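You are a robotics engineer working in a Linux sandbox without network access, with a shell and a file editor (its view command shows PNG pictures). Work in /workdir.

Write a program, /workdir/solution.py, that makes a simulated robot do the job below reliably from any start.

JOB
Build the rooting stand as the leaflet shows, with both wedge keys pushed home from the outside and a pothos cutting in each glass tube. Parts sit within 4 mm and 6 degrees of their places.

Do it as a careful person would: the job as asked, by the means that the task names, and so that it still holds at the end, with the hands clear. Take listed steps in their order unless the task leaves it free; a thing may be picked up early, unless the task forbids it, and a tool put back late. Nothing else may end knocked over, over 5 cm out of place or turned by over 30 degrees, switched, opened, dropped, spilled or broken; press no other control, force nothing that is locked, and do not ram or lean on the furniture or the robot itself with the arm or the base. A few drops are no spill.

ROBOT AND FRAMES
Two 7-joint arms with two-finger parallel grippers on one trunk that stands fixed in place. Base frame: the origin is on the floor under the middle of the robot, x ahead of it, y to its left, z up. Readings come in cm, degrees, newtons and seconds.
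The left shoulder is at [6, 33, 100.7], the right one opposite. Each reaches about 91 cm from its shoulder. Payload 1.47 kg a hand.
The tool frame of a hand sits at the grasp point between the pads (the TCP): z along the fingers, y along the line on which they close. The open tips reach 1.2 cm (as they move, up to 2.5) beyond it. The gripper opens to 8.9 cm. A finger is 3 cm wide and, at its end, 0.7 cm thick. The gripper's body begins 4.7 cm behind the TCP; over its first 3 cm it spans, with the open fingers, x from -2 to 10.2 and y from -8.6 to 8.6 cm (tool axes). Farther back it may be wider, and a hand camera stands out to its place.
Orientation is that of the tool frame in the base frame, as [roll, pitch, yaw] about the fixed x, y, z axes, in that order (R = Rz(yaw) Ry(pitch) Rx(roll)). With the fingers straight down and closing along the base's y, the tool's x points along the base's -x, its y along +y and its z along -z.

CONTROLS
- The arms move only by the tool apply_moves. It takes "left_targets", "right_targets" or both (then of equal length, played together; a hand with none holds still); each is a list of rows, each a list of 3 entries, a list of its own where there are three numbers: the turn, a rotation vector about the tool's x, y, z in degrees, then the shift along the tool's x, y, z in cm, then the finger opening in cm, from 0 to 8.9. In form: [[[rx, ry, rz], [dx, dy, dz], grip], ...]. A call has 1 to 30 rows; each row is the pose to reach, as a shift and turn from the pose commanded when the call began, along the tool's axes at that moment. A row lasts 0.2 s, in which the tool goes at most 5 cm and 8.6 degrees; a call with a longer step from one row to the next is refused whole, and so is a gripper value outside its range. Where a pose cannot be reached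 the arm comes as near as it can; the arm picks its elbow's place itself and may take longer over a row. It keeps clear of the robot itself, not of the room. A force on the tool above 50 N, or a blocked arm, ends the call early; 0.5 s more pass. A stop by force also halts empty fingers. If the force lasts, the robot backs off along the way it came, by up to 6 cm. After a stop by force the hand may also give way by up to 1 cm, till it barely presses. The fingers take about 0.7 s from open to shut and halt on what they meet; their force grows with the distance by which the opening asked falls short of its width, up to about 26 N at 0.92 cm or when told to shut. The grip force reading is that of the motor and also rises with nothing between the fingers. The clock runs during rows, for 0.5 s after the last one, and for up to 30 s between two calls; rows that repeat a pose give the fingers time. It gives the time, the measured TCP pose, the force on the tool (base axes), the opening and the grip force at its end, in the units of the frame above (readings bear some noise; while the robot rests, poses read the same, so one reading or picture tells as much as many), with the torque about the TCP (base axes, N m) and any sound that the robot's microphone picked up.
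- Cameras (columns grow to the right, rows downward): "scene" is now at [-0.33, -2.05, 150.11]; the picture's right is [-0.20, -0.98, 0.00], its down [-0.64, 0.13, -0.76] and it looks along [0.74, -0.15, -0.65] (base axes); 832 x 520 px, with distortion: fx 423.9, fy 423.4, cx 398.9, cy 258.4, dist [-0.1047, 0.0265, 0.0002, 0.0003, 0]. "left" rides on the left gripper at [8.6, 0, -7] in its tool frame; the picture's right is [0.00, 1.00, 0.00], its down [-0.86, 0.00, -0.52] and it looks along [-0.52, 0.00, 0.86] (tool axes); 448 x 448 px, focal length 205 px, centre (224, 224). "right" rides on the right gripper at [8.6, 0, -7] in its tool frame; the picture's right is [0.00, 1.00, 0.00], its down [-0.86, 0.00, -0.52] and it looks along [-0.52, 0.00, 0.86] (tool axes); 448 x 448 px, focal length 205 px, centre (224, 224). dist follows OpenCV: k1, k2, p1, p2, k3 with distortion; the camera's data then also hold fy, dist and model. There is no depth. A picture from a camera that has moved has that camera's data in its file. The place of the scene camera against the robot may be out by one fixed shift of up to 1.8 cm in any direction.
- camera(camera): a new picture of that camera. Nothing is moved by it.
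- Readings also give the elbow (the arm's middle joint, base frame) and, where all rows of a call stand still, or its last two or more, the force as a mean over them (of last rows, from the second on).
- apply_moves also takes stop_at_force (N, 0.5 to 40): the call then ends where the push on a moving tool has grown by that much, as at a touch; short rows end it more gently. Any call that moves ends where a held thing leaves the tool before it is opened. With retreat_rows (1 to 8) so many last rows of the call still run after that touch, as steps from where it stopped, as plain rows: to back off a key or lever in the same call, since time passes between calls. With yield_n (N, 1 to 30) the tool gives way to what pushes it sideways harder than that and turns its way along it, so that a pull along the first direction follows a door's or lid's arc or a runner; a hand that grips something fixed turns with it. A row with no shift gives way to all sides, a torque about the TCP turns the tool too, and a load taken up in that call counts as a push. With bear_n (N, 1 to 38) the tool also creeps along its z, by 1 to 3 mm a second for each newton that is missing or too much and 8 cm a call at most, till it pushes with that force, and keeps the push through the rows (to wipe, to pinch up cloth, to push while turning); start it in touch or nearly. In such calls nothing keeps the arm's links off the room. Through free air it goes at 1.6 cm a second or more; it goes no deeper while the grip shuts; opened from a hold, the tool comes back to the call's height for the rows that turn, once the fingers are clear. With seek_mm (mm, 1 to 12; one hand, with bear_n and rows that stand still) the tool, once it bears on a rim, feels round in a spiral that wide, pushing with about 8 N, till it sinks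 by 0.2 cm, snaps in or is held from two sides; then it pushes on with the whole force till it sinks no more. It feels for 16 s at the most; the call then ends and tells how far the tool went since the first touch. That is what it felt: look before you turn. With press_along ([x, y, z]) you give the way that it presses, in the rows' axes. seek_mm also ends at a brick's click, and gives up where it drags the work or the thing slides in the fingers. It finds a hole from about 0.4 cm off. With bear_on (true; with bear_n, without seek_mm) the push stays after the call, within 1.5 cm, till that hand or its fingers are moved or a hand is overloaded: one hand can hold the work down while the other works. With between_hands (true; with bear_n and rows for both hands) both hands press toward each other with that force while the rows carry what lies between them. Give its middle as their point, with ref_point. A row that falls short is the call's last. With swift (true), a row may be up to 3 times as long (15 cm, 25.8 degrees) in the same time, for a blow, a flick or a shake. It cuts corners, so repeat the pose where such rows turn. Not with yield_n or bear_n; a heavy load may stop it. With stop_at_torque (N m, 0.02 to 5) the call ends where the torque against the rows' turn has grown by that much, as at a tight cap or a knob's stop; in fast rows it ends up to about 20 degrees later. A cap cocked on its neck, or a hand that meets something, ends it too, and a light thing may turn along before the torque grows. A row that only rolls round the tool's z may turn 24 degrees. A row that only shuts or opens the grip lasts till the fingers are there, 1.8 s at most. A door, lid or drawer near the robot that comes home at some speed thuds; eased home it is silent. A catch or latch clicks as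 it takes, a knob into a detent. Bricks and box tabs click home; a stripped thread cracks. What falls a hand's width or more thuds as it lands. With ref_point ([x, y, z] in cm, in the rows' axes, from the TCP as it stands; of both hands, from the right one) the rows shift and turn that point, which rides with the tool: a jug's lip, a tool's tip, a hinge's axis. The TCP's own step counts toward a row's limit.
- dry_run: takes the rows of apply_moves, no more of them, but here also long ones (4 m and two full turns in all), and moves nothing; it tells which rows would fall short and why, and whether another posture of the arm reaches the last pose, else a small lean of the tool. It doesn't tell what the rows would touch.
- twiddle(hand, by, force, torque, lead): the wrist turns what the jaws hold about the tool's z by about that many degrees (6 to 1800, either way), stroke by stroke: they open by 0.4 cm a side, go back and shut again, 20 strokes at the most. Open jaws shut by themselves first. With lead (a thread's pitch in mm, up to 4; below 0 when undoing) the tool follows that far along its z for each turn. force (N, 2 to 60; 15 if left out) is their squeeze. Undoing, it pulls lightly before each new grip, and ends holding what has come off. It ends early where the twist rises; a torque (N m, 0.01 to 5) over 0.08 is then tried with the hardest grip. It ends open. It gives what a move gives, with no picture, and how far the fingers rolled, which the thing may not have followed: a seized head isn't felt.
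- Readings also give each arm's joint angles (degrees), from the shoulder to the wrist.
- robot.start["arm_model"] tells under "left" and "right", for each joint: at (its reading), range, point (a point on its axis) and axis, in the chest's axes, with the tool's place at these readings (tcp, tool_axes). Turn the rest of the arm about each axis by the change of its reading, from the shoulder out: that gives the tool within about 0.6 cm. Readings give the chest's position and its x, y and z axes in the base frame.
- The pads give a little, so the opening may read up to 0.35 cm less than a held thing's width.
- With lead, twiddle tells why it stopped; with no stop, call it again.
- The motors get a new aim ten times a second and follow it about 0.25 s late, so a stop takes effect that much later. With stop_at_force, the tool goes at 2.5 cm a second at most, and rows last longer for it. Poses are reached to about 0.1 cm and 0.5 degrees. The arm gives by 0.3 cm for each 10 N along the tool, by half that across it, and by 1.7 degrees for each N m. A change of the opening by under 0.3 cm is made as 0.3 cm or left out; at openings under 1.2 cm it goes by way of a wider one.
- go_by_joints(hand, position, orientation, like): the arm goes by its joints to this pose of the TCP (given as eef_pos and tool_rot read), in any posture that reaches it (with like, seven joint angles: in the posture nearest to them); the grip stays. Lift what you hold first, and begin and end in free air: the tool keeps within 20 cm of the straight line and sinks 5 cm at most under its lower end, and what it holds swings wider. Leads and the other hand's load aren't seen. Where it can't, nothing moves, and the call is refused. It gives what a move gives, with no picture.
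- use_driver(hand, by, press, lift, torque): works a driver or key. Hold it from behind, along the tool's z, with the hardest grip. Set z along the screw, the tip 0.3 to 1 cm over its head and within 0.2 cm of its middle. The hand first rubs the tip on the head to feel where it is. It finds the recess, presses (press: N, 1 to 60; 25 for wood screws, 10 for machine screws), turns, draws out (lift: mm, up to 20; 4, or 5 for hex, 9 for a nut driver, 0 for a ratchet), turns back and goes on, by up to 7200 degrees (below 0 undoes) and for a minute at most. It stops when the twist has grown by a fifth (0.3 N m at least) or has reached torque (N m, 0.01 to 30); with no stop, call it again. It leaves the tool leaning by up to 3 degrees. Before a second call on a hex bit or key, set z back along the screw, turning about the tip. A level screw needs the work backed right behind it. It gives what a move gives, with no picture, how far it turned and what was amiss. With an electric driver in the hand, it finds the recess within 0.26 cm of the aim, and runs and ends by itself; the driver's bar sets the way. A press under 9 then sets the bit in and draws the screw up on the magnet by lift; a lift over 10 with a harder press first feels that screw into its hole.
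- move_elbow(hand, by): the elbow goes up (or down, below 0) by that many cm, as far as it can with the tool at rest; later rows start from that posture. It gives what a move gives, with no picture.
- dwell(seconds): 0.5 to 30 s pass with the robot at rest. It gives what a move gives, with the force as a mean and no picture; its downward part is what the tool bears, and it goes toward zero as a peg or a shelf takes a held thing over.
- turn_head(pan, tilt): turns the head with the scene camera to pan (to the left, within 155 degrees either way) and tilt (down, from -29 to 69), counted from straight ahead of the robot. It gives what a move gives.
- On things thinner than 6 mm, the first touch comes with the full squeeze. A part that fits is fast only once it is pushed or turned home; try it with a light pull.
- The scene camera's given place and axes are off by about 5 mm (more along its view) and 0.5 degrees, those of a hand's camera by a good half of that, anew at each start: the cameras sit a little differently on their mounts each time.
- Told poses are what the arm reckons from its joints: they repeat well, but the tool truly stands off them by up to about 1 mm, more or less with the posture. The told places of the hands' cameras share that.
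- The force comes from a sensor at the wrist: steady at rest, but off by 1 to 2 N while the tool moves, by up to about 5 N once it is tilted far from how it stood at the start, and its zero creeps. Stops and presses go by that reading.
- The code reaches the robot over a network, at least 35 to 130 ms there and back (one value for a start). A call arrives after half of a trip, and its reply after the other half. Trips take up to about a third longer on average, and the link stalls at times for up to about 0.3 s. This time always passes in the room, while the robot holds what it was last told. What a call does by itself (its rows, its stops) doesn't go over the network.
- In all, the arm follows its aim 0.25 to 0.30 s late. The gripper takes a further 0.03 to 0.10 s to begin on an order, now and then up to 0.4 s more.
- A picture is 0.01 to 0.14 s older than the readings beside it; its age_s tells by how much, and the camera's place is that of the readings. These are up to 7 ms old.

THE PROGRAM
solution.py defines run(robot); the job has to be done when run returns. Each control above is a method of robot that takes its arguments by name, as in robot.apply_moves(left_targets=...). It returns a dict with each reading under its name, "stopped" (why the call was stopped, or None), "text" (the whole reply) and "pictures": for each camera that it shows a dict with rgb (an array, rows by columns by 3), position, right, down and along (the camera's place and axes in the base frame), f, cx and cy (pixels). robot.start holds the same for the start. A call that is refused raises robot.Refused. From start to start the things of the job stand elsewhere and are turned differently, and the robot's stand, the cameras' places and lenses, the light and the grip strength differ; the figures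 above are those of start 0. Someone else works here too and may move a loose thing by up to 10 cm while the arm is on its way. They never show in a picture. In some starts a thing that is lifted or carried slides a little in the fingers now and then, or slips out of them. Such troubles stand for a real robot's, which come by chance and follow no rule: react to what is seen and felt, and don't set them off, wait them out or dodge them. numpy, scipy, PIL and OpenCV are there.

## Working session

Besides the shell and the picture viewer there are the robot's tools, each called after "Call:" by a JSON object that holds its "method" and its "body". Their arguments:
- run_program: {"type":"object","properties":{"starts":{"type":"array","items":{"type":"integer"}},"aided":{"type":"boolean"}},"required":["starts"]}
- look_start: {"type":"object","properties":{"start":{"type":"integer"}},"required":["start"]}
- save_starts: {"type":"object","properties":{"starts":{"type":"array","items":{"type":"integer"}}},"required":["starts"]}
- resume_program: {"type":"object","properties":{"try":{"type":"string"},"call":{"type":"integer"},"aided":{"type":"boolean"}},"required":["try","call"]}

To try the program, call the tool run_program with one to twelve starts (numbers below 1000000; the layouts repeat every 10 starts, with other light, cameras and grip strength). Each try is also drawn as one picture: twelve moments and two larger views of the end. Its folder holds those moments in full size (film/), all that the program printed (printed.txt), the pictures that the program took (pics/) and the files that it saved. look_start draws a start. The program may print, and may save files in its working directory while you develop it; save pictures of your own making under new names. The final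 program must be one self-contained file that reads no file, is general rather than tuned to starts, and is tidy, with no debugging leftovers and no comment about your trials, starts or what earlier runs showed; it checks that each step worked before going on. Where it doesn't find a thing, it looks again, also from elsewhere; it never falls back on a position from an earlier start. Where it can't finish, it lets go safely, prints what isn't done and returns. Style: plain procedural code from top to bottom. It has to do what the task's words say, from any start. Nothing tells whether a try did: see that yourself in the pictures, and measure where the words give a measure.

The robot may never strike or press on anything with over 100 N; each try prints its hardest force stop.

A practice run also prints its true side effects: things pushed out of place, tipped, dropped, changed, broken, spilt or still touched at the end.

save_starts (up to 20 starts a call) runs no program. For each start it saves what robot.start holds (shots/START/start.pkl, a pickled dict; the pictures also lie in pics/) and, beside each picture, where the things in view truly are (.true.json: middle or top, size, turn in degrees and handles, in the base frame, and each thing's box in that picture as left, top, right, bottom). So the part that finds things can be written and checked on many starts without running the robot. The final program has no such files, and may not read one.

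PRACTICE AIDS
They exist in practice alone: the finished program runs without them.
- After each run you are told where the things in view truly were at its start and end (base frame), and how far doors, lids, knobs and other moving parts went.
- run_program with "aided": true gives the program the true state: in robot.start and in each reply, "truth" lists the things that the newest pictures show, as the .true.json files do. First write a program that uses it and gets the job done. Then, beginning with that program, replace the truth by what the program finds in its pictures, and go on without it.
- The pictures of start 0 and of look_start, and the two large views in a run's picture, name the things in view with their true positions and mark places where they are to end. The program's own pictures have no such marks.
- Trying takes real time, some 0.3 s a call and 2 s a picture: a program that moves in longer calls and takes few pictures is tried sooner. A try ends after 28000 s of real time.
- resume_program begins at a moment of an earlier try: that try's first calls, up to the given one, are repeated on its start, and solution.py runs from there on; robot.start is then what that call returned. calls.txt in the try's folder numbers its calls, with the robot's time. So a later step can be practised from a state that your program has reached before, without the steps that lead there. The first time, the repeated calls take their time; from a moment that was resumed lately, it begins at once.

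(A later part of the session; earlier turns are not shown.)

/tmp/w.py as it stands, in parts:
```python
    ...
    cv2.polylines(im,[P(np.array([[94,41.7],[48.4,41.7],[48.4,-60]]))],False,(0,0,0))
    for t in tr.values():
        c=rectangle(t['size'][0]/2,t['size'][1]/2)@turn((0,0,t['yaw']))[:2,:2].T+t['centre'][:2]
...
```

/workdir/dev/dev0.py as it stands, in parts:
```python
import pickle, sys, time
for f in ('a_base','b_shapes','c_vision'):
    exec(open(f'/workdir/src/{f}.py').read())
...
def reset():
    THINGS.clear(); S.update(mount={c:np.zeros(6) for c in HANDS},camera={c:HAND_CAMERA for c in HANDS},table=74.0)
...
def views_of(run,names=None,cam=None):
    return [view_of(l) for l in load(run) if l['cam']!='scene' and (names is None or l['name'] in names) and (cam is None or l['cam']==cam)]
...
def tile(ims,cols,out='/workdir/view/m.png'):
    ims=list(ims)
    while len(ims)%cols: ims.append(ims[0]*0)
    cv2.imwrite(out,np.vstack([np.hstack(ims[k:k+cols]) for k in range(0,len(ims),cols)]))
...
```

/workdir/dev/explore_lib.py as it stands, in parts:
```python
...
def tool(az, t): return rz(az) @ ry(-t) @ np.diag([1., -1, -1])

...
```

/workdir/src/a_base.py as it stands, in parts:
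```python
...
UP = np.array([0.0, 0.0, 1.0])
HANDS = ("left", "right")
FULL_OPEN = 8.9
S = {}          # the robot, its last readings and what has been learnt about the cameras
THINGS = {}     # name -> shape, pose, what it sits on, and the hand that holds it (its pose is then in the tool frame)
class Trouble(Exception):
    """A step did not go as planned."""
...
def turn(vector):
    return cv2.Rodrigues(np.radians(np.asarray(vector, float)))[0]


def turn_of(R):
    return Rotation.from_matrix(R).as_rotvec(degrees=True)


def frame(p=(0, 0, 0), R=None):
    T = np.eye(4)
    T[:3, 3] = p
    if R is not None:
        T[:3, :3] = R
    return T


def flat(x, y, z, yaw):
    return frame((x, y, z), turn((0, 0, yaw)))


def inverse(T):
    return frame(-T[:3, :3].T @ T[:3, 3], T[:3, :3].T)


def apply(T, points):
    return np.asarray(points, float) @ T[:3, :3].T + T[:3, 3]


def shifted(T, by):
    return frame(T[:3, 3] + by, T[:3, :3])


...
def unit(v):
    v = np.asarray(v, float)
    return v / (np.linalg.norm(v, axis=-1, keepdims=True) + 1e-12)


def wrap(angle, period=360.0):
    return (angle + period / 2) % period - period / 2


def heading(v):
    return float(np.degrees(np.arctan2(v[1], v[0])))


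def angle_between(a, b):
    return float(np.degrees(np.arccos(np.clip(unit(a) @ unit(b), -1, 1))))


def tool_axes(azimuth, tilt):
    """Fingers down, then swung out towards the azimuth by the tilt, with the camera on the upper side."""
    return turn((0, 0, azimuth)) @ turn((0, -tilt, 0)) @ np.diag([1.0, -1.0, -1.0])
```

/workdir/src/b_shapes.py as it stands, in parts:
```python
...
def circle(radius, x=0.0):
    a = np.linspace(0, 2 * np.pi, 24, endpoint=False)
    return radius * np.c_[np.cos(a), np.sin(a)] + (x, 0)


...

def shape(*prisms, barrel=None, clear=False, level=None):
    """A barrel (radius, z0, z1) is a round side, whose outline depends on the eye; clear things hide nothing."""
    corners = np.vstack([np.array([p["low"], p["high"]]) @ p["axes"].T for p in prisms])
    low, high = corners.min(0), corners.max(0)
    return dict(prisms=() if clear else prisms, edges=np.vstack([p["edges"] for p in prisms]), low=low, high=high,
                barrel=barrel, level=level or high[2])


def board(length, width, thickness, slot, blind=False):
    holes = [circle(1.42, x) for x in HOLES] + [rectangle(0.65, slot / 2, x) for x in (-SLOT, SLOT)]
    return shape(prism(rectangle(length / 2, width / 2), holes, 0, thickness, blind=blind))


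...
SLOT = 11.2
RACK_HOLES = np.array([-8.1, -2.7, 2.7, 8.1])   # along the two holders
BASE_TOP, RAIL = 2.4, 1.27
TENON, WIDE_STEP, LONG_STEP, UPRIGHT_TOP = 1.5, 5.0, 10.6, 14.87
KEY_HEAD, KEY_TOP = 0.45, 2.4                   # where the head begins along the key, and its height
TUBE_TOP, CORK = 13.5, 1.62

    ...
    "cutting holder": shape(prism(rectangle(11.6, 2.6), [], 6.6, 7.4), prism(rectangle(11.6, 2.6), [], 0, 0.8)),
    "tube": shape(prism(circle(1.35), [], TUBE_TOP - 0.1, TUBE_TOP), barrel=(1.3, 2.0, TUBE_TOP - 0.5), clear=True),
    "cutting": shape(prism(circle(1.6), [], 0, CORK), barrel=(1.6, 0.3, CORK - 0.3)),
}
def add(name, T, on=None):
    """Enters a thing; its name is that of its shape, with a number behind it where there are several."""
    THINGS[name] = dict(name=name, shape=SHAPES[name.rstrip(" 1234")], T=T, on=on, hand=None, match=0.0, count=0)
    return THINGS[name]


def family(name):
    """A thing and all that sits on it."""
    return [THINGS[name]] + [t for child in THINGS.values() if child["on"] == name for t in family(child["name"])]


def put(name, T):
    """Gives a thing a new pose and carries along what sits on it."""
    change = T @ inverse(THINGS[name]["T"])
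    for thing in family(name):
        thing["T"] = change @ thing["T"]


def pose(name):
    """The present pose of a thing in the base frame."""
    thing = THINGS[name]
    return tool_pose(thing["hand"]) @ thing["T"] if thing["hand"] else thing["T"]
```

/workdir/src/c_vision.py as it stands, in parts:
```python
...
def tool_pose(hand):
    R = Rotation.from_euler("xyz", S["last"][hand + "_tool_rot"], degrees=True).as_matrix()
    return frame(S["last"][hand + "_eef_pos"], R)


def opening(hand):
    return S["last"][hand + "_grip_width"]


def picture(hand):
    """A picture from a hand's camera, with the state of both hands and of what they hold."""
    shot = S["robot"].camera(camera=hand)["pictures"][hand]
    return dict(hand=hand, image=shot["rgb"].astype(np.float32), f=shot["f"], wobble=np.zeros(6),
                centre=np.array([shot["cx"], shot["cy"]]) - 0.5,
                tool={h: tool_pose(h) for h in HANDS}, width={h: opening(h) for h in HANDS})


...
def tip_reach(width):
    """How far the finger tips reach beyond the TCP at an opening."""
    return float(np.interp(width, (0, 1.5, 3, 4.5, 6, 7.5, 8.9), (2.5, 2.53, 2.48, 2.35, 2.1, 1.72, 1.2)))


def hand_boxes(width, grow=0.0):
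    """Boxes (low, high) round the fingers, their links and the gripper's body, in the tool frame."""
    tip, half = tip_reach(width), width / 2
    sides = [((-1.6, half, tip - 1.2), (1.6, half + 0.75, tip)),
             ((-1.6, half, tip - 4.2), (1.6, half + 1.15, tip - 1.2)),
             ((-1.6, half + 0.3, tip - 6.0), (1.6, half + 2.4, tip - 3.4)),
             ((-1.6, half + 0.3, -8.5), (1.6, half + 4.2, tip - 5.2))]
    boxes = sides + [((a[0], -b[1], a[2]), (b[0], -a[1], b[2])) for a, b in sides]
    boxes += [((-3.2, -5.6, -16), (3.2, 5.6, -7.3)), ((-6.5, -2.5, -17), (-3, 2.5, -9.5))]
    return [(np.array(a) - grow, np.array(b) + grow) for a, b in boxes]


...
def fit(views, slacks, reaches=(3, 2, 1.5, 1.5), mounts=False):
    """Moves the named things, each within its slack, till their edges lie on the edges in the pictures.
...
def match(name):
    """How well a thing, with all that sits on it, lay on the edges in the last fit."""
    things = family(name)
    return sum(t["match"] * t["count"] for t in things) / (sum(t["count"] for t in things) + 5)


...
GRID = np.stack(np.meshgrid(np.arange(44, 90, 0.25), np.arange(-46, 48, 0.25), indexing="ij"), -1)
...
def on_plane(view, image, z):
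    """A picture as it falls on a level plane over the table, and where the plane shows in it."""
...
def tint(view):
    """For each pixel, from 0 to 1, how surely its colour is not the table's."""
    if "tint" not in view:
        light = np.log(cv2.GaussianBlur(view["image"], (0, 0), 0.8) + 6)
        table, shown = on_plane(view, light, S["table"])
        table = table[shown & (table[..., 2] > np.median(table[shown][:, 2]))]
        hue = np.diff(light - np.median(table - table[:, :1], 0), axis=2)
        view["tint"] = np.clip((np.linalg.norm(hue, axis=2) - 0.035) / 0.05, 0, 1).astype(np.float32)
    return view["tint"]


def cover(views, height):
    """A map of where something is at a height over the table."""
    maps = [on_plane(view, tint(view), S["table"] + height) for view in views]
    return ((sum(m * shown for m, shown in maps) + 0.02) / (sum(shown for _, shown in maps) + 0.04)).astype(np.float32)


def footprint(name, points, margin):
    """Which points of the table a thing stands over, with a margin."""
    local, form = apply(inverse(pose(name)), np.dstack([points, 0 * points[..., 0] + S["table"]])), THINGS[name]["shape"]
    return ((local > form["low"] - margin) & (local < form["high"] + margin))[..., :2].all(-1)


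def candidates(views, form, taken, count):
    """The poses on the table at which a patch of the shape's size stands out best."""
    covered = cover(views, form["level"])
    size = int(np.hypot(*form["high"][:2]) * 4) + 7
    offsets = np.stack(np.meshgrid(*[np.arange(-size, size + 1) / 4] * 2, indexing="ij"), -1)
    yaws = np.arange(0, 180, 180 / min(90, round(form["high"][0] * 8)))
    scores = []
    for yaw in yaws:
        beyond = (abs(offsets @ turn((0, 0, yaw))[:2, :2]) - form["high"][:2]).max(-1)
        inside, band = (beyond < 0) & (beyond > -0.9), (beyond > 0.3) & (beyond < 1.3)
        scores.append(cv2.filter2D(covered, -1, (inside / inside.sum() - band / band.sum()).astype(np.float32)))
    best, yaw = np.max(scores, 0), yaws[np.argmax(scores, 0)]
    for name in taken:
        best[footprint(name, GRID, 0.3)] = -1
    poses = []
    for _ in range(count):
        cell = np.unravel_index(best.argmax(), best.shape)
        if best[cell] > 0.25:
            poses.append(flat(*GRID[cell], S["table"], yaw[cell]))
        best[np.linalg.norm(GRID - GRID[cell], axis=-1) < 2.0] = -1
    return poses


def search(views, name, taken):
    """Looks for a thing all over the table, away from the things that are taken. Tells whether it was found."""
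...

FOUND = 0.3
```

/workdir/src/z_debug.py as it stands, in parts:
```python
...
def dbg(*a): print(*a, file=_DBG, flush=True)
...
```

View /workdir/view/m.png

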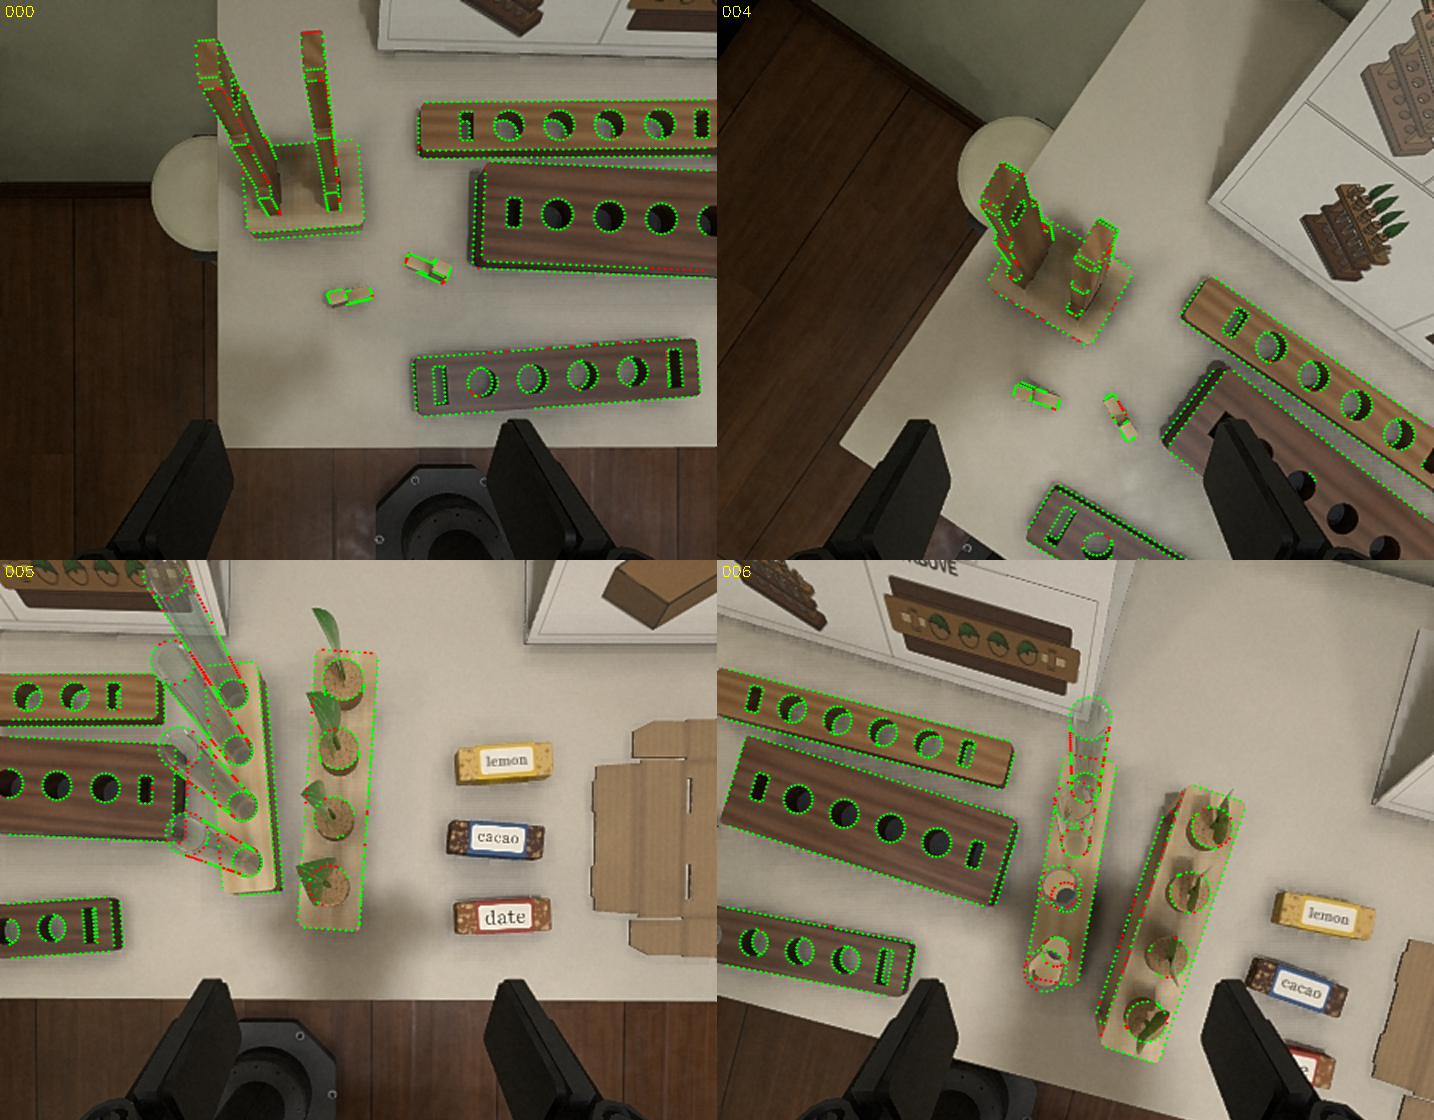

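```bash
cd /workdir && sed -i "s/    for t in tr.values():/    for t in tr.values():\n        if 'size' not in t: print(k,t); continue/" /tmp/w.py && python3 /tmp/w.py | cut -c1-220 | head -8
```

```text
0 {'name': 'brown box right front ear', 'centre': [54.9, -61.3, 74.1], 'handles': [[55.3, -59.2, 74.1]], 'moves': 'turns', 'axis': [1.0, 0.0, 0.0], 'pivot': [54.8, -64.0, 74.1], 'now': -0.0, 'shut_open': [90.0, 0.0]}
1 {'name': 'brown box right front ear', 'centre': [54.9, -61.3, 74.1], 'handles': [[55.3, -59.2, 74.1]], 'moves': 'turns', 'axis': [1.0, 0.0, 0.0], 'pivot': [54.8, -64.0, 74.1], 'now': -0.0, 'shut_open': [90.0, 0.0]}
2 {'name': 'brown box right front ear', 'centre': [54.9, -61.3, 74.1], 'handles': [[55.3, -59.2, 74.1]], 'moves': 'turns', 'axis': [1.0, 0.0, 0.0], 'pivot': [54.8, -64.0, 74.1], 'now': -0.0, 'shut_open': [90.0, 0.0]}
3 {'name': 'brown box right front ear', 'centre': [54.9, -61.3, 74.1], 'handles': [[55.3, -59.2, 74.1]], 'moves': 'turns', 'axis': [1.0, 0.0, 0.0], 'pivot': [54.8, -64.0, 74.1], 'now': -0.0, 'shut_open': [90.0, 0.0]}
4 {'name': 'brown box right front ear', 'centre': [54.9, -61.3, 74.1], 'handles': [[55.3, -59.2, 74.1]], 'moves': 'turns', 'axis': [1.0, 0.0, 0.0], 'pivot': [54.8, -64.0, 74.1], 'now': -0.0, 'shut_open': [90.0, 0.0]}
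5 {'name': 'brown box right front ear', 'centre': [54.9, -61.3, 74.1], 'handles': [[55.3, -59.2, 74.1]], 'moves': 'turns', 'axis': [1.0, 0.0, 0.0], 'pivot': [54.8, -64.0, 74.1], 'now': -0.0, 'shut_open': [90.0, 0.0]}
6 {'name': 'brown box right side', 'centre': [54.9, -70.8, 74.1], 'moves': 'turns', 'axis': [0.0, 1.0, 0.0], 'pivot': [57.0, -70.8, 74.1], 'now': 0.0, 'shut_open': [90.0, 0.0]}
6 {'name': 'brown box right front ear', 'centre': [54.9, -61.3, 74.1], 'handles': [[55.3, -59.2, 74.1]], 'moves': 'turns', 'axis': [1.0, 0.0, 0.0], 'pivot': [54.8, -64.0, 74.1], 'now': -0.0, 'shut_open': [90.0, 0.0]}
```

View /workdir/view/m.png

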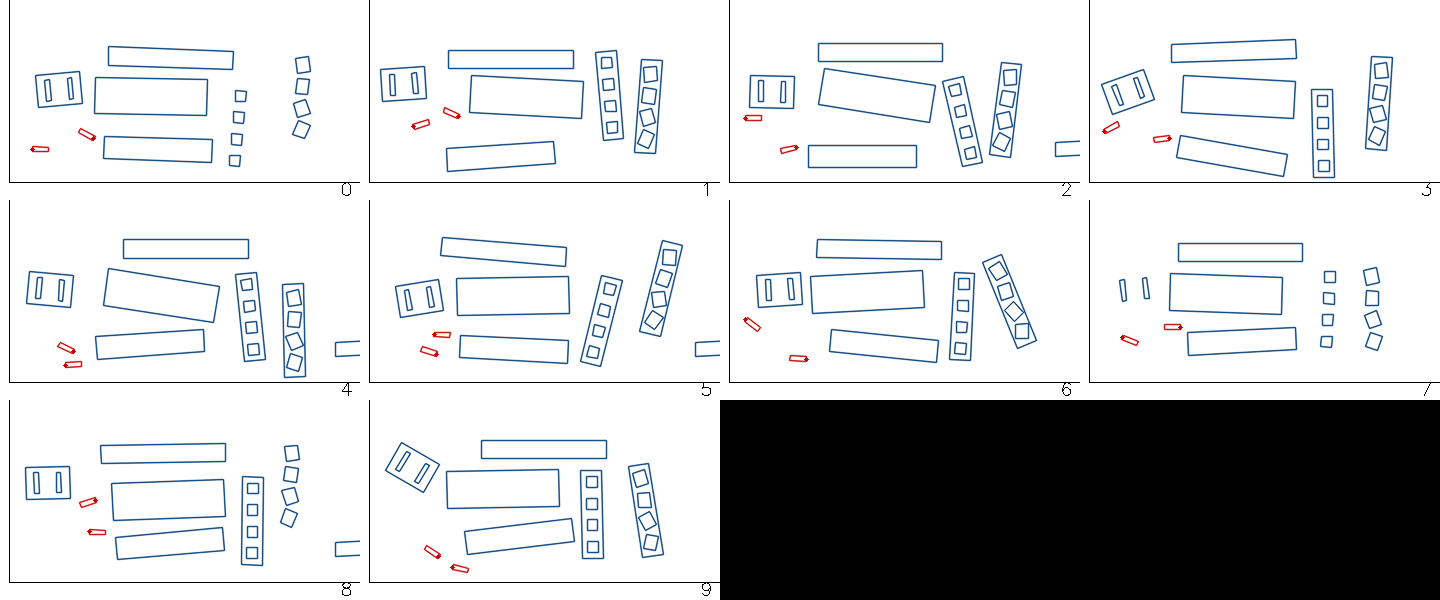

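```bash
cd /workdir && python3 - <<'E'
s=open('src/b_shapes.py').read()
a=s.index('def shape('); b=s.index('def board(')
s=s[:a]+'''def shape(*prisms, barrel=None, clear=False, level=None, rings=()):
    """A barrel (radius, z0, z1) is a round side, whose outline depends on the eye. Clear things hide nothing.

    Rings (radius, z) mark room that the thing takes up beyond its prisms.
    """
    edges = np.vstack([p["edges"] for p in prisms])
    points = np.vstack([edges[:, 0]] + [np.c_[circle(r)[::2], np.full(12, z)] for r, z in rings])
    return dict(prisms=() if clear else prisms, edges=edges, points=points, low=points.min(0), high=points.max(0),
                barrel=barrel, level=level or points[:, 2].max())


'''+s[b:]
s=s.replace('''barrel=(1.3, 2.0, TUBE_TOP - 0.5), clear=True),''','''barrel=(1.3, 2.0, TUBE_TOP - 0.5), clear=True,
                  rings=[(1.3, z) for z in range(13)]),''')
s=s.replace('''barrel=(1.6, 0.3, CORK - 0.3)),''','''barrel=(1.6, 0.3, CORK - 0.3),
                     rings=[(0.4, -STEM), (1.0, -PLUG), (1.0, 3), (1.8, 4), (1.8, 5), (1.7, 6), (1.5, 7.6)]),''')
s=s.replace('TUBE_TOP, CORK = 13.5, 1.62','TUBE_TOP = 13.5\nCORK, PLUG, STEM = 1.62, 1.2, 5.6               # the cork\'s cap above its seat, its plug and the stem below')
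open('src/b_shapes.py','w').write(s)
s=open('src/c_vision.py').read()
s=s.replace('''    boxes += [((-3.2, -5.6, -16), (3.2, 5.6, -7.3)), ((-6.5, -2.5, -17), (-3, 2.5, -9.5))]
''','''    boxes += [((-3.2, -5.6, -16), (3.2, 5.6, -7.3)), ((-6.5, -2.5, -17), (-3, 2.5, -9.5)),
              ((-5.0, -5.0, -32), (5.0, 5.0, -16))]
''')
open('src/c_vision.py','w').write(s)
E
cat > src/d_motion.py <<'E'

# ---------------------------------------------------------------- arms

SHOULDER = {"left": np.array([6.0, 33.0, 100.7]), "right": np.array([6.0, -33.0, 100.7])}
ARM = 64.0      # from the shoulder to the wrist, with a little in reserve
CAMERA_BOXES = [((6.5, -2.5, -11.5), (11.5, 2.5, -5.5)), ((3.0, -1.5, -17.0), (11.5, 1.5, -9.0))]


def arm_chain(hand, angles):
    """The tool's pose, and a point on each joint's axis, for seven joint angles."""
    model, chest = S["robot"].start["arm_model"][hand], np.array(S["robot"].start["chest position"])
    T, points = frame(chest), []
    for point, axis, angle, at in zip(model["point"], model["axis"], angles, model["at"]):
        points.append(apply(T, point))
        R = turn(unit(axis) * (angle - at))
        T = T @ frame(point - R @ point, R)
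    return T @ frame(model["tcp"], np.array(model["tool_axes"]).T), np.array(points)


def stretch(hand, T):
    """How far the wrist has to be from the shoulder at least, for a pose of the tool."""
    shoulder = apply(inverse(T), SHOULDER[hand])
    return float(np.hypot(np.hypot(shoulder[0], shoulder[1]) - 7.6, shoulder[2] + 24.7))


def posture(hand, T):
    """Joint angles for a pose, with the elbow up and the joints well inside their ranges."""
    limits = np.array(S["robot"].start["arm_model"][hand]["range"])

    def misfit(q):
        reached, points = arm_chain(hand, q)
        error = inverse(T) @ reached
        return np.r_[error[:3, 3], 20 * cv2.Rodrigues(error[:3, :3])[0].ravel(),
                     0.002 * q[2], 0.001 * q[4], 0.0005 * q[6], 0.004 * (132 - points[3, 2])]

    trials = [least_squares(misfit, [10, 20, 0, 100, j5, 30, j7], bounds=(limits[:, 0] + 8, limits[:, 1] - 8),
                            max_nfev=40) for j5, j7 in ((0, 0), (50, -80), (-50, 80))]
    return [float(q) for q in min(trials, key=lambda trial: trial.cost).x]


def force(hand):
    return np.array(S["last"][hand + "_ft_force"])


def torque(hand):
    return np.array(S["last"][hand + "_ft_torque"])


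def note(hand, reply, aim):
    """Keeps the readings, and the pose that the arm was last told, which its next rows count from."""
    S["last"] = reply
    error = inverse(tool_pose(hand)) @ aim
    slack = 0.3 + 0.03 * np.linalg.norm(force(hand))
    reached = np.linalg.norm(error[:3, 3]) < slack and np.linalg.norm(turn_of(error[:3, :3])) < 5 * slack
    S["aim"][hand] = aim if reached and not reply["stopped"] else tool_pose(hand)
    return reply["stopped"] or ("fell short" if np.linalg.norm(error[:3, 3]) > 0.9 else None)


def between(a, b, step):
    """Poses on the straight way from one pose to another, no more than a step and 7 degrees apart."""
    shift, spin = b[:3, 3] - a[:3, 3], turn_of(a[:3, :3].T @ b[:3, :3])
    count = int(max(1, np.ceil(np.linalg.norm(shift) / step), np.ceil(np.linalg.norm(spin) / 7)))
    return [frame(a[:3, 3] + shift * t, a[:3, :3] @ turn(spin * t)) for t in np.arange(1, count + 1) / count]


def move(hand, *goals, step=2.5, **options):
    """Takes the tool through the poses on straight lines. Gives the reason if it was stopped."""
    path = [T for a, b in zip((S["aim"][hand],) + goals, goals) for T in between(a, b, step)]
    for first in range(0, len(path), 30):
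        part = path[first:first + 30]
        steps = [inverse(S["aim"][hand]) @ T for T in part]
        rows = [[turn_of(T[:3, :3]).tolist(), T[:3, 3].tolist(), S["grip"][hand]] for T in steps]
        stopped = note(hand, S["robot"].apply_moves(**{hand + "_targets": rows}, **options), part[-1])
        if stopped:
            return stopped
    return None


def travel(hand, goal):
    """Goes to a pose in free air by the joints, which also brings the arm into a good posture."""
    try:
        reply = S["robot"].go_by_joints(hand=hand, position=goal[:3, 3].tolist(), like=posture(hand, goal),
                                        orientation=Rotation.from_matrix(goal[:3, :3]).as_euler("xyz", True).tolist())
    except S["robot"].Refused:
        return move(hand, goal)
    return note(hand, reply, goal)


def grip(hand, width):
    S["grip"][hand] = float(np.clip(width, 0, FULL_OPEN))
    rows = [[[0, 0, 0], [0, 0, 0], S["grip"][hand]]]
    note(hand, S["robot"].apply_moves(**{hand + "_targets": rows}), S["aim"][hand])
    return opening(hand)


def viewpoint(hand, target, distance, azimuth, tilt=31.0):
    """The tool pose at which the hand's camera looks at a point from a distance."""
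    R, camera = tool_axes(azimuth, tilt), S["camera"][hand]
    return frame(np.asarray(target, float) - R @ (camera[:3, 3] + distance * camera[:3, 2]), R)


# ---------------------------------------------------------------- keeping clear

def cloud(*left_out):
    """Points on all the things that stand on the table."""
    return np.vstack([[(0, 0, -100.0)]] + [apply(t["T"], t["shape"]["points"]) for t in THINGS.values()
                                           if t["hand"] is None and t["name"] not in left_out])


def box_gap(points, low, high):
    return float(np.linalg.norm(np.maximum(np.maximum(low - points, points - high), 0), axis=1).min())


def hand_gap(T, width, points):
    """How near the hand comes to the points. The finger tips, which are placed exactly, count as a little smaller."""
    local = apply(inverse(T), points)
    local = np.vstack([local[np.linalg.norm(local - (0, 0, -10), axis=1) < 25], (99, 0, 0)])
    gaps = [box_gap(local, np.array(low), np.array(high)) for low, high in hand_boxes(width) + CAMERA_BOXES]
    corners = [apply(T, (x, y, z))[2] - S["table"] for x, z in ((-6.5, -9.5), (11.5, -5.5), (-5, -32)) for y in (-3, 3)]
    return min(gaps + corners)


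def load_gap(T, name, points):
    """How near a held thing comes to the points, for a pose of the tool."""
    form = THINGS[name]["shape"]
    return box_gap(apply(inverse(T @ THINGS[name]["T"]), points), form["low"], form["high"])


def ceiling():
    return cloud()[:, 2].max()


def go(hand, goal):
    """Takes the empty hand up, over everything, and down to a pose."""
    now, level = S["aim"][hand], max(ceiling(), S["table"] + 16) + 6
    points, width = cloud(), opening(hand)
    if np.linalg.norm(now[:3, 3] - goal[:3, 3]) < 12 and angle_between(now[:3, 0], goal[:3, 0]) < 35:
        if min(hand_gap(T, width, points) for T in between(now, goal, 1.5)) > 1.0:
            return move(hand, goal)
    if now[2, 3] < level - 1:
        move(hand, raised(hand, now, level))
    over = raised(hand, goal, level)
    return travel(hand, over) or (over is not goal and move(hand, goal)) or None


def raised(hand, T, level):
    """A pose brought up to a level, and drawn in towards the shoulder as far as the arm's reach needs."""
    if T[2, 3] > level - 1:
        return T
    T = shifted(T, UP * (level - T[2, 3]))
    inwards = unit((SHOULDER[hand] - T[:3, 3]) * (1, 1, 0))
    return shifted(T, inwards * 1.1 * max(0, stretch(hand, T) - ARM + 0.5))


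def park(hand):
    side = np.sign(SHOULDER[hand][1])
    go(hand, frame((46, 37 * side, S["table"] + 29), tool_axes(0, 31)))


def begin(robot):
    S.clear()
    THINGS.clear()
    S.update(robot=robot, last=robot.start, table=74.0, mount={h: np.zeros(6) for h in HANDS}, camera={})
    S["aim"] = {h: tool_pose(h) for h in HANDS}
    S["grip"] = {h: min(opening(h), FULL_OPEN) for h in HANDS}
    for hand in HANDS:
        shot = robot.start["pictures"][hand]
        u, _, v = np.linalg.svd(np.c_[shot["right"], shot["down"], shot["along"]])
        S["camera"][hand] = inverse(tool_pose(hand)) @ frame(shot["position"], u @ v)

E
cat > src/e_find.py <<'E'

# ---------------------------------------------------------------- finding the things

LOOKOUTS = {"left": [((58, 28), 32, 0), ((63, 6), 33, -15), ((68, 26), 31, 35)],
            "right": [((57, -30), 34, 0), ((66, -20), 34, 15), ((62, -2), 33, 65)]}
SEEN_BY = {"base": "left", "wide rail": "left", "long rail": "left", "block": "left",
           "tube holder": "right", "cutting holder": "right", "key 1": "left", "key 2": "left"}
RESTING = np.array([0.5, 0.5, 0.06, 0.03, 0.03, 3.0])       # slack of a thing on the table whose place is known
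SEATED = np.array([0.05, 0.05, 0.04, 0.4, 0.4, 1.0])        # and of a part that sits in another


def other(hand):
    return HANDS[hand == "left"]


def overview(hand, aside=0.0):
    """Pictures of the hand's half of the table from above."""
    if S["aim"][other(hand)][1, 3] * np.sign(SHOULDER[hand][1]) > -25:
        park(other(hand))
    grip(hand, FULL_OPEN)
    views = []
    for (x, y), distance, azimuth in LOOKOUTS[hand]:
        go(hand, viewpoint(hand, (x - aside, y + aside, S["table"] + 1), distance, azimuth + 4 * aside))
        views.append(picture(hand))
    return views


def roots():
    return [name for name, thing in THINGS.items() if thing["on"] is None and thing["hand"] is None]


def enter(name):
    """Enters a thing that is still to be found, with what it holds."""
    nowhere = flat(0, 0, -100, 0)
    add(name, nowhere)
    contents = {"block": ("upright", (-2.8, 2.8), 0.3), "tube holder": ("tube", RACK_HOLES, 0.6),
                "cutting holder": ("cutting", RACK_HOLES, 7.4)}
    if name in contents:
        kind, places, z = contents[name]
        for k, x in enumerate(places):
            add(f"{kind} {k + 1}", nowhere @ flat(x, 0, z, 0), name)


def survey():
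    """Finds all the things, the height of the table and the cameras' places on the hands."""
    for hand in HANDS:
        move(hand, raised(hand, S["aim"][hand], S["table"] + 29))
    park("left")
    views = {hand: overview(hand) for hand in HANDS[::-1]}
    for name, hand in SEEN_BY.items():
        taken = roots()
        enter(name)
        if not search(views[hand], name, taken):
            find_again(name)
    close = []
    for azimuth, tilt in ((-70, 31), (10, 55)):
        go("left", viewpoint("left", apply(pose("base"), (0, 0, 1)) - (3, 0, 0), 24, azimuth, tilt))
        close.append(picture("left"))
    afloat = RESTING + (0, 0, 0.5, 0, 0, 0)
    fit(views["left"] + views["right"] + close, {name: afloat for name in roots()}, mounts=True)
    S["table"] = float(np.mean([pose(name)[2, 3] for name in ("base", "wide rail", "long rail")]))
    for name in roots():
        put(name, flat(*pose(name)[:2, 3], S["table"], heading(pose(name)[:3, 0])))
    fit(views["left"] + views["right"] + close, {name: RESTING for name in roots()}, mounts=True)
    return views["left"] + close


def find_again(name):
    """Searches the table for a thing that is not where it was, from one set of places after another."""
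    first = "left" if SEEN_BY.get(name, "left") == "left" else "right"
    for hand, aside in ((first, 0), (other(first), 0), (first, 4), (other(first), 4)):
        if search(overview(hand, aside), name, [n for n in roots() if n != name]):
            return
    raise Trouble(f"the {name} was not found")


def root(name):
    return root(THINGS[name]["on"]) if THINGS[name]["on"] else name


def still_there(name, views):
    """Tells whether a thing shows where it was, and makes its pose more exact."""
    bottom = root(name)
    before = pose(bottom)
    fit(views, {bottom: RESTING}, (4, 3, 2, 1.5))
    dbg('   there?', name, '%.2f %.2f' % (match(bottom), match(name)), THINGS[name]['count'], (pose(bottom)[:3, 3] - before[:3, 3]).round(2), '%.2f' % wrap(heading(pose(bottom)[:3, 0]) - heading(before[:3, 0])))  # DEBUG
    if match(bottom) < 0.55:
        put(bottom, before)
        return False
    return True

E
cat > src/f_handle.py <<'E'

# ---------------------------------------------------------------- taking and carrying

def fingers_at(point, azimuth, tilt, width, edge=-1.5):
    """The tool pose that has a point of the fingers' end at a place: their lower corner, or another by its x."""
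    R = tool_axes(azimuth, tilt)
    return frame(np.asarray(point, float) - R @ (edge, 0, tip_reach(width)), R)


def option(hand, T, width, gape, cost=0.0, squeeze=0.0, back=7.0):
    """A way to take a thing: its width between the fingers, their opening before, and what they are told to shut to."""
    return dict(hand=hand, T=T, width=width, gape=gape, cost=cost, squeeze=squeeze, back=back)


def drawn_back(T, by):
    return T @ frame((0, 0, -by))


def best_option(name, options, goals=()):
    """The way to take a thing that keeps the hand clear and within reach, there and at the thing's later poses."""
    points, worth = cloud(name), []
    for way in options:
        later = [goal @ inverse(pose(name)) @ way["T"] for goal in goals]
        poses = [way["T"], drawn_back(way["T"], 3), drawn_back(way["T"], way["back"])] + later
        over = max(stretch(way["hand"], T) for T in poses + [shifted(way["T"], 2 * UP)]) - ARM
        gap = min(hand_gap(T, way["gape"], points) for T in poses) if over < 0.6 else 0
        worth.append(min(gap, 1.2) - way["cost"] - max(0, over + 1) / 2 if gap > 0.05 else -np.inf)
    dbg('   options', name, np.round(worth, 2))  # DEBUG
    if max(worth, default=-np.inf) == -np.inf:
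        raise Trouble(f"the {name} cannot be reached")
    return options[int(np.argmax(worth))]


def make_room(hand):
    if S["aim"][other(hand)][1, 3] * np.sign(SHOULDER[hand][1]) > -25:
        park(other(hand))


def take(name, options, goals=lambda: ()):
    """Grips a thing, after looking whether it is still there. Gives the hand that holds it."""
    for _ in range(5):
        way = best_option(name, options(name), goals())
        hand, hold = way["hand"], inverse(pose(name)) @ way["T"]
        make_room(hand)
        go(hand, drawn_back(way["T"], way["back"]))
        if not still_there(name, [picture(hand)]):
            find_again(root(name))
            continue
        grip(hand, way["gape"])
        T = pose(name) @ hold
        if move(hand, drawn_back(T, 3)) or move(hand, T, stop_at_force=5) or not still_there(name, [picture(hand)]):
            move(hand, drawn_back(T, way["back"]))
            continue
        error = inverse(pose(name) @ hold) @ tool_pose(hand)
        if abs(grip(hand, way["squeeze"]) - way["width"] + 0.05) < 0.3:
            error = frame(error[:3, 3] * (1, 0, 1), turn(turn_of(error[:3, :3]) * (0, 1, 0)))
            THINGS[name].update(hand=hand, on=None, T=inverse(hold @ error), way=way,
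                                pivot=apply(hold, (-0.5, 0, tip_reach(way["width"]) - 1)))
            return hand
        grip(hand, way["gape"])
        move(hand, drawn_back(T, way["back"]))
    raise Trouble(f"the {name} could not be gripped")


def tool_for(name, goal):
    return goal @ inverse(THINGS[name]["T"])


def carry(name, goal, lift):
    """Lifts the held thing and takes it to a pose, at the least height that clears everything."""
    hand, points = THINGS[name]["hand"], cloud()
    start, end = shifted(S["aim"][hand], lift * UP), tool_for(name, goal)
    for level in np.arange(max(start[2, 3], end[2, 3]), S["table"] + 45, 1.5):
        a, b = (shifted(T, (level - T[2, 3]) * UP) for T in (start, end))
        path = between(a, b, 1.5)
        if all(min(hand_gap(T, opening(hand), points), load_gap(T, name, points)) > 0.9 for T in path[1:-1]):
            break
    return move(hand, start, step=1.0) or move(hand, a, b, end, step=2.0)


def measure_held(name, views, slip=1.0):
    """Finds how a held thing lies between the fingers: it may shift along the pads and turn round their normal."""
    across = abs(THINGS[name]["T"][1, :3]) > 0.7
    before = THINGS[name]["T"]
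    fit(views, {name: np.r_[np.where(across, 0.06, 0.3 * slip), np.where(across, 1.5 * slip, 0.25)]}, (5, 3, 2, 1.5))
    d = inverse(before) @ THINGS[name]["T"]; dbg('   held', name, '%.2f' % match(name), THINGS[name]['count'], (apply(d, THINGS[name]['pivot']) - THINGS[name]['pivot']).round(2), turn_of(d[:3, :3]).round(2))  # DEBUG
    return match(name)


def let_go(name, on=None):
    """Opens the fingers and draws them back the way they came."""
    thing = THINGS[name]
    hand, way = thing["hand"], thing["way"]
    thing.update(T=pose(name), hand=None, on=on, pivot=(0, 0, 0))
    grip(hand, way["gape"])
    move(hand, drawn_back(S["aim"][hand], way["back"]), step=1.5)
    return hand


def set_down(name, goal):
    """Carries the held thing to a place on the table and leaves it there."""
    hand = THINGS[name]["hand"]
    carry(name, shifted(goal, 2.0 * UP), 2.0)
    measure_held(name, [picture(hand)])
    move(hand, tool_for(name, shifted(goal, 0.8 * UP)))
    move(hand, tool_for(name, shifted(goal, -0.1 * UP)), step=0.2, stop_at_force=3)
    let_go(name)
    put(name, flat(*pose(name)[:2, 3], S["table"], heading(pose(name)[:3, 0])))
    if not still_there(name, [picture(hand)]):
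        find_again(name)


# ---------------------------------------------------------------- ways to take the parts

def along(T, towards):
    """The heading of a thing's length, taken the way that is nearer to a heading."""
    return towards + wrap(heading(T[:3, 0]) - towards, 180)


def rail_by_middle(name):
    T, width = pose(name), 2 * THINGS[name]["shape"]["high"][1]
    options = []
    for hand, towards in (("left", -90), ("right", 90)):
        azimuth = along(T, towards)
        for tilt in (10, 15, 20, 25, 30):
            for off in (0, 1, 2):
                point = T[:3, 3] + (0, 0, 0.15) - turn((0, 0, azimuth))[:, 0] * (off + np.interp(tilt, (10, 30), (1.3, 0.4)))
                options.append(option(hand, fingers_at(point, azimuth, tilt, width), width, width + 0.9,
                                      0.15 * off + 0.01 * tilt + 0.2 * (hand == "right")))
    return options


def rail_by_end(name):
    """One finger goes into the slot and the other onto the end face, for a rail that lies far out."""
    T, end = pose(name), THINGS[name]["shape"]["high"][0]
    width, options = end - SLOT - 0.65, []
    azimuth = along(T, -90) + 90
    for hand, side in (("left", 1), ("right", -1)):
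        for tilt, depth in ((45, 1.1), (37, 1.0), (30, 0.95), (22, 0.8)):
            middle = depth * (1 / np.tan(np.radians(tilt)) - np.tan(np.radians(tilt))) / 2
            point = apply(frame(T[:3, 3], turn((0, 0, azimuth))), (-middle, side * (end - width / 2), RAIL - depth))
            options.append(option(hand, fingers_at(point, azimuth, tilt, width), width, width + 0.6,
                                  1.1 - depth + 0.2 * (hand == "right")))
    return options


def upright_by_top(name):
    T = pose(name)
    azimuth = along(T, -90) + 90
    return [option("left", fingers_at(apply(T, (0, 0, UPRIGHT_TOP - 3.1)), azimuth, tilt, 1.2, 0.4), 1.2, 3.0, 0.01 * tilt)
            for tilt in (10, 15, 20, 25, 30, 35, 40, 45, 50, 55)]


# ---------------------------------------------------------------- making room

def free_place(name, views, prefer, heedless=(), spare=0.35):
    """The best pose for a rail on a bare part of the table, with room for the fingers at its sides; or None."""
    bare = cover(views, 0.3) < 0.6
    known = np.zeros(bare.shape, bool)
    for thing in roots():
        bare |= footprint(thing, GRID, 2.5) & (GRID[..., 0] > pose(thing)[0, 3] - 4) * 0
    return None

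E
echo
```

```text
(no output)
```

```bash
cd /workdir && python3 - <<'E'
s=open('src/f_handle.py').read()
s=s[:s.index('def free_place')]+'''def free_place(name, near, pull, yaws=range(-102, -77, 3)):
    """The roomiest pose for a thing on the table in front of the base, drawn towards a point; or None."""
    taken = np.any([footprint(n, GRID, 0.1) for n in roots() if n != name], 0)
    to_things, to_edge = (cv2.distanceTransform(np.uint8(m), cv2.DIST_L2, 5) / 4 for m in (~taken, S["bare"]))
    half, (best, place) = THINGS[name]["shape"]["high"][:2], (-np.inf, None)
    for yaw in yaws:
        local = KERNEL @ turn((0, 0, yaw))[:2, :2]
        body, fingers = (abs(local) < half).all(-1), (abs(local + (0.5, 0)) < half + (0.5, 1.1)).all(-1)
        room = np.minimum(cv2.erode(to_things, np.uint8(fingers)), cv2.erode(to_edge, np.uint8(body), borderValue=0))
        merit = np.minimum(room, 2.0) - pull * np.linalg.norm(GRID - near, axis=-1)
        merit[(room < 0.35) | (GRID[..., 0] > min(pose("base")[0, 3], 68))] = -np.inf
        cell = np.unravel_index(merit.argmax(), merit.shape)
        if merit[cell] > best:
            best, place = merit[cell], flat(*GRID[cell], S["table"], yaw)
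    return place


def turned_like(name, place):
    """A rail's place, turned end for end if that is nearer to how it lies."""
    return flat(*place[:3, 3], along(place, heading(pose(name)[:3, 0])))


def moves_for_long_rail():
    """The fewest moves of things on the table that end with the long rail in front of the base."""
    y = pose("base")[1, 3]
    back, front, last = ("wide rail", (100, y), 2.0), ("wide rail", (0, y), 2.0), ("long rail", (54, y + 2), 0.03)
    keys = [(f"key {k}", (54, 42), 0.3) for k in (1, 2)]
    before = {name: pose(name) for name in roots()}
    for plan in ([last], [back, last], [front, last], keys + [last], keys + [back, last], keys + [front, last]):
        moves = []
        for name, near, pull in plan:
            place = free_place(name, near, pull)
            if place is not None:
                moves.append((name, turned_like(name, place)))
                put(*moves[-1])
        for name, T in before.items():
            put(name, T)
        if len(moves) == len(plan):
            return moves
    raise Trouble("there is no room to bring the long rail within reach")

'''
open('src/f_handle.py','w').write(s)
s=open('src/c_vision.py').read()
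a=s.index('def cover('); b=s.index('def footprint')
s=s[:a]+'''def cover(views, height):
    """For each picture, a map of where something is at a height over the table; masked where it is hidden."""
    maps, shown = zip(*[on_plane(view, tint(view), S["table"] + height) for view in views])
    return np.ma.array(maps, mask=~np.array(shown))


'''+s[b:]
s=s.replace('''    covered = cover(views, form["level"])
    size = int(np.hypot(*form["high"][:2]) * 4) + 7
    offsets = np.stack(np.meshgrid(*[np.arange(-size, size + 1) / 4] * 2, indexing="ij"), -1)
''','''    covered = cover(views, form["level"]).mean(0).filled(0.5).astype(np.float32)
''').replace('abs(offsets @ turn','abs(KERNEL @ turn')
s=s.replace('''LYING = ''','''KERNEL = np.stack(np.meshgrid(*[np.arange(-70, 71) / 4] * 2, indexing="ij"), -1)
FOUND = 0.45                                            # the least match of a thing that counts as found
LYING = ''').replace('''

FOUND = 0.3
''','')
open('src/c_vision.py','w').write(s)
s=open('src/e_find.py').read()
s=s.replace('''    return views["left"] + close
''','''    S["bare"] = cover(views["left"] + views["right"] + close, 0).min(0).filled(1) < 0.5
    S["bare"] |= np.any([footprint(name, GRID, 1.0) for name in roots()], 0)
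    S["bare"] = cv2.medianBlur(np.uint8(S["bare"]), 7) > 0
''')
open('src/e_find.py','w').write(s)
s=open('dev/dev0.py').read()
s=s.replace("for f in ('a_base','b_shapes','c_vision'):","def dbg(*a): pass\nfor f in ('a_base','b_shapes','c_vision','d_motion','e_find','f_handle'):")
open('dev/dev0.py','w').write(s)
E
cat > /tmp/w.py <<'E'
exec(open('/workdir/dev/dev0.py').read())
ims=[]
for s in (21,22,23,24,25,26,28,29):
    reset(); run=f'006_start{s}'; V=views_of(run)
    L=[v for v in V if v['name'] in('000','001','004')]; R=[v for v in V if v['name'] in('005','006','007')]
    for n,h in SEEN_BY.items():
        taken=roots(); enter(n); ok=search(L if h=='left' else R,n,taken)
        if not ok: print(s,n,S['trials'])
    VV=L+R+[v for v in V if v['name'] in('002','003')]
    fit(VV,{n:RESTING for n in roots()},mounts=True)
    S["bare"] = cover(VV, 0).min(0).filled(1) < 0.5
    S["bare"] |= np.any([footprint(name, GRID, 1.0) for name in roots()], 0)
    S["bare"] = cv2.medianBlur(np.uint8(S["bare"]), 7) > 0
    t0=time.time()
    im=np.dstack([S['bare']*255]*3).astype(np.uint8)
    try: moves=moves_for_long_rail()
    except Trouble as e: moves=[]; print(e)
    print(s,'%.1f'%(time.time()-t0),[(n,T[:2,3].round(1).tolist(),round(heading(T[:3,0]))) for n,T in moves])
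    for n,T in moves:
        try:
            w=best_option(n,(rail_by_end if n=='long rail' else rail_by_middle)(n),[T]); print('    ',n,w['hand'],round(angle_between(w['T'][:3,2],-UP)),round(stretch(w['hand'],w['T']),1))
        except Trouble as e: print(e)
        put(n,T)
    for n in roots(): im[footprint(n,GRID,0)]=(200,120,60) if n in dict(moves) else (60,120,200)
    ims.append(im[::-1,::-1])
tile(ims,3)
E
python3 /tmp/w.py
```

```text
21 0.6 [('wide rail', [61.0, 4.2], 87), ('long rail', [52.2, 4.5], 90)]
the wide rail cannot be reached
     long rail left 45 52.2
there is no room to bring the long rail within reach
22 2.3 []
23 0.6 [('wide rail', [61.0, 4.8], 87), ('long rail', [53.0, 6.5], 87)]
the wide rail cannot be reached
     long rail left 45 54.3
24 0.2 [('long rail', [51.2, 5.8], 93)]
     long rail left 45 57.1
25 0.6 [('wide rail', [61.2, 5.8], 90), ('long rail', [53.2, 6.5], 90)]
the wide rail cannot be reached
     long rail left 22 60.7
26 0.6 [('wide rail', [62.5, 4.2], 93), ('long rail', [54.0, 3.8], 90)]
the wide rail cannot be reached
     long rail left 45 55.4
28 0.2 [('long rail', [51.0, 4.2], 93)]
     long rail left 45 54.3
29 0.2 [('long rail', [51.0, 0.0], 87)]
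     long rail left 22 62.4
```

View /workdir/view/m.png

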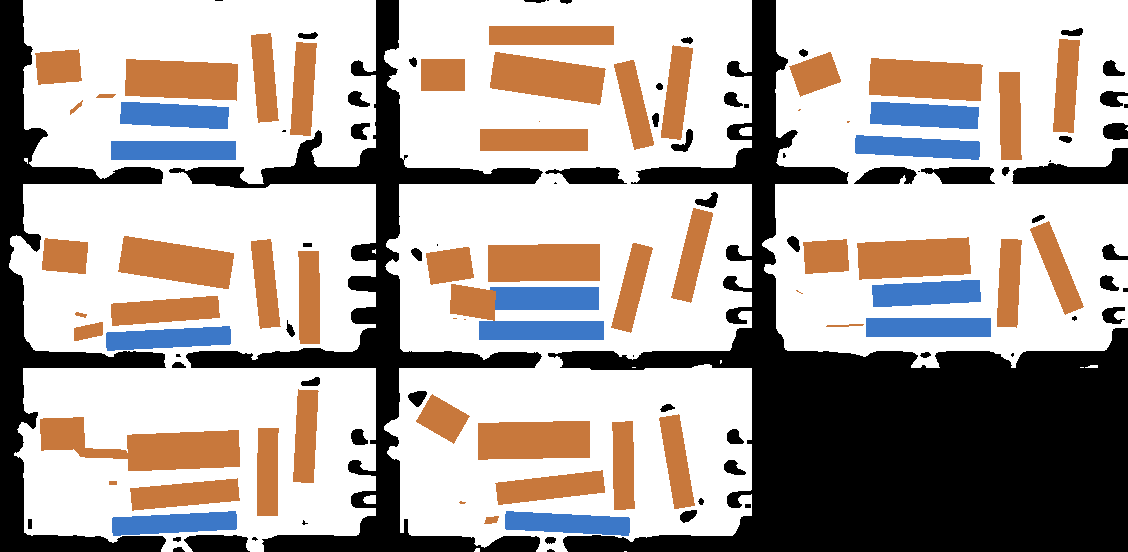

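```bash
cd /workdir && python3 - <<'E'
s=open('src/b_shapes.py').read()
s=s.replace('''    change = T @ inverse(THINGS[name]["T"])
    for thing in family(name):
        thing["T"] = change @ thing["T"]
''','''    change = T @ np.linalg.inv(THINGS[name]["T"])
    for thing in family(name):
        thing["T"] = change @ thing["T"]
''')
open('src/b_shapes.py','w').write(s)
s=open('src/c_vision.py').read()
a=s.index('        hue = np.diff'); b=s.index('    return view["tint"]')
s=s[:a]+'''        hue = np.linalg.norm(np.diff(light - np.median(table - table[:, :1], 0), axis=2), axis=2)
        dark = np.median(table[:, 1]) - light[..., 1]
        view["tint"] = np.clip(np.maximum((hue - 0.035) / 0.05, (dark - 0.85) / 0.2), 0, 1).astype(np.float32)
'''+s[b:]
open('src/c_vision.py','w').write(s)
s=open('src/f_handle.py').read()
s=s.replace('half + (0.5, 1.1)','half + (0.5, 1.35)').replace('width, width + 0.9,','width, width + 0.7,')
open('src/f_handle.py','w').write(s)
E
python3 /tmp/w.py
```

```text
21 0.7 [('wide rail', [60.8, 4.2], 87), ('long rail', [52.2, 14.0], 90)]
     wide rail left 10 45.0
     long rail left 45 52.2
22 0.7 [('wide rail', [61.8, 10.0], 81), ('long rail', [52.5, 7.0], 87)]
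     wide rail left 10 45.3
     long rail left 45 54.5
23 0.7 [('wide rail', [60.8, 4.5], 87), ('long rail', [52.2, 14.2], 90)]
     wide rail left 10 47.4
     long rail left 45 54.3
24 0.2 [('long rail', [51.5, -0.5], 93)]
     long rail left 45 57.1
25 0.6 [('wide rail', [61.0, 6.0], 90), ('long rail', [52.8, 6.5], 90)]
     wide rail left 10 48.3
     long rail right 45 57.8
26 0.6 [('wide rail', [62.2, 4.2], 93), ('long rail', [53.8, 4.2], 93)]
     wide rail left 10 50.3
     long rail left 45 55.4
28 0.7 [('wide rail', [60.0, 0.5], 93), ('long rail', [52.2, 3.8], 93)]
     wide rail left 10 50.8
     long rail left 45 54.3
29 0.2 [('long rail', [51.0, -3.8], 87)]
     long rail left 45 56.8
```

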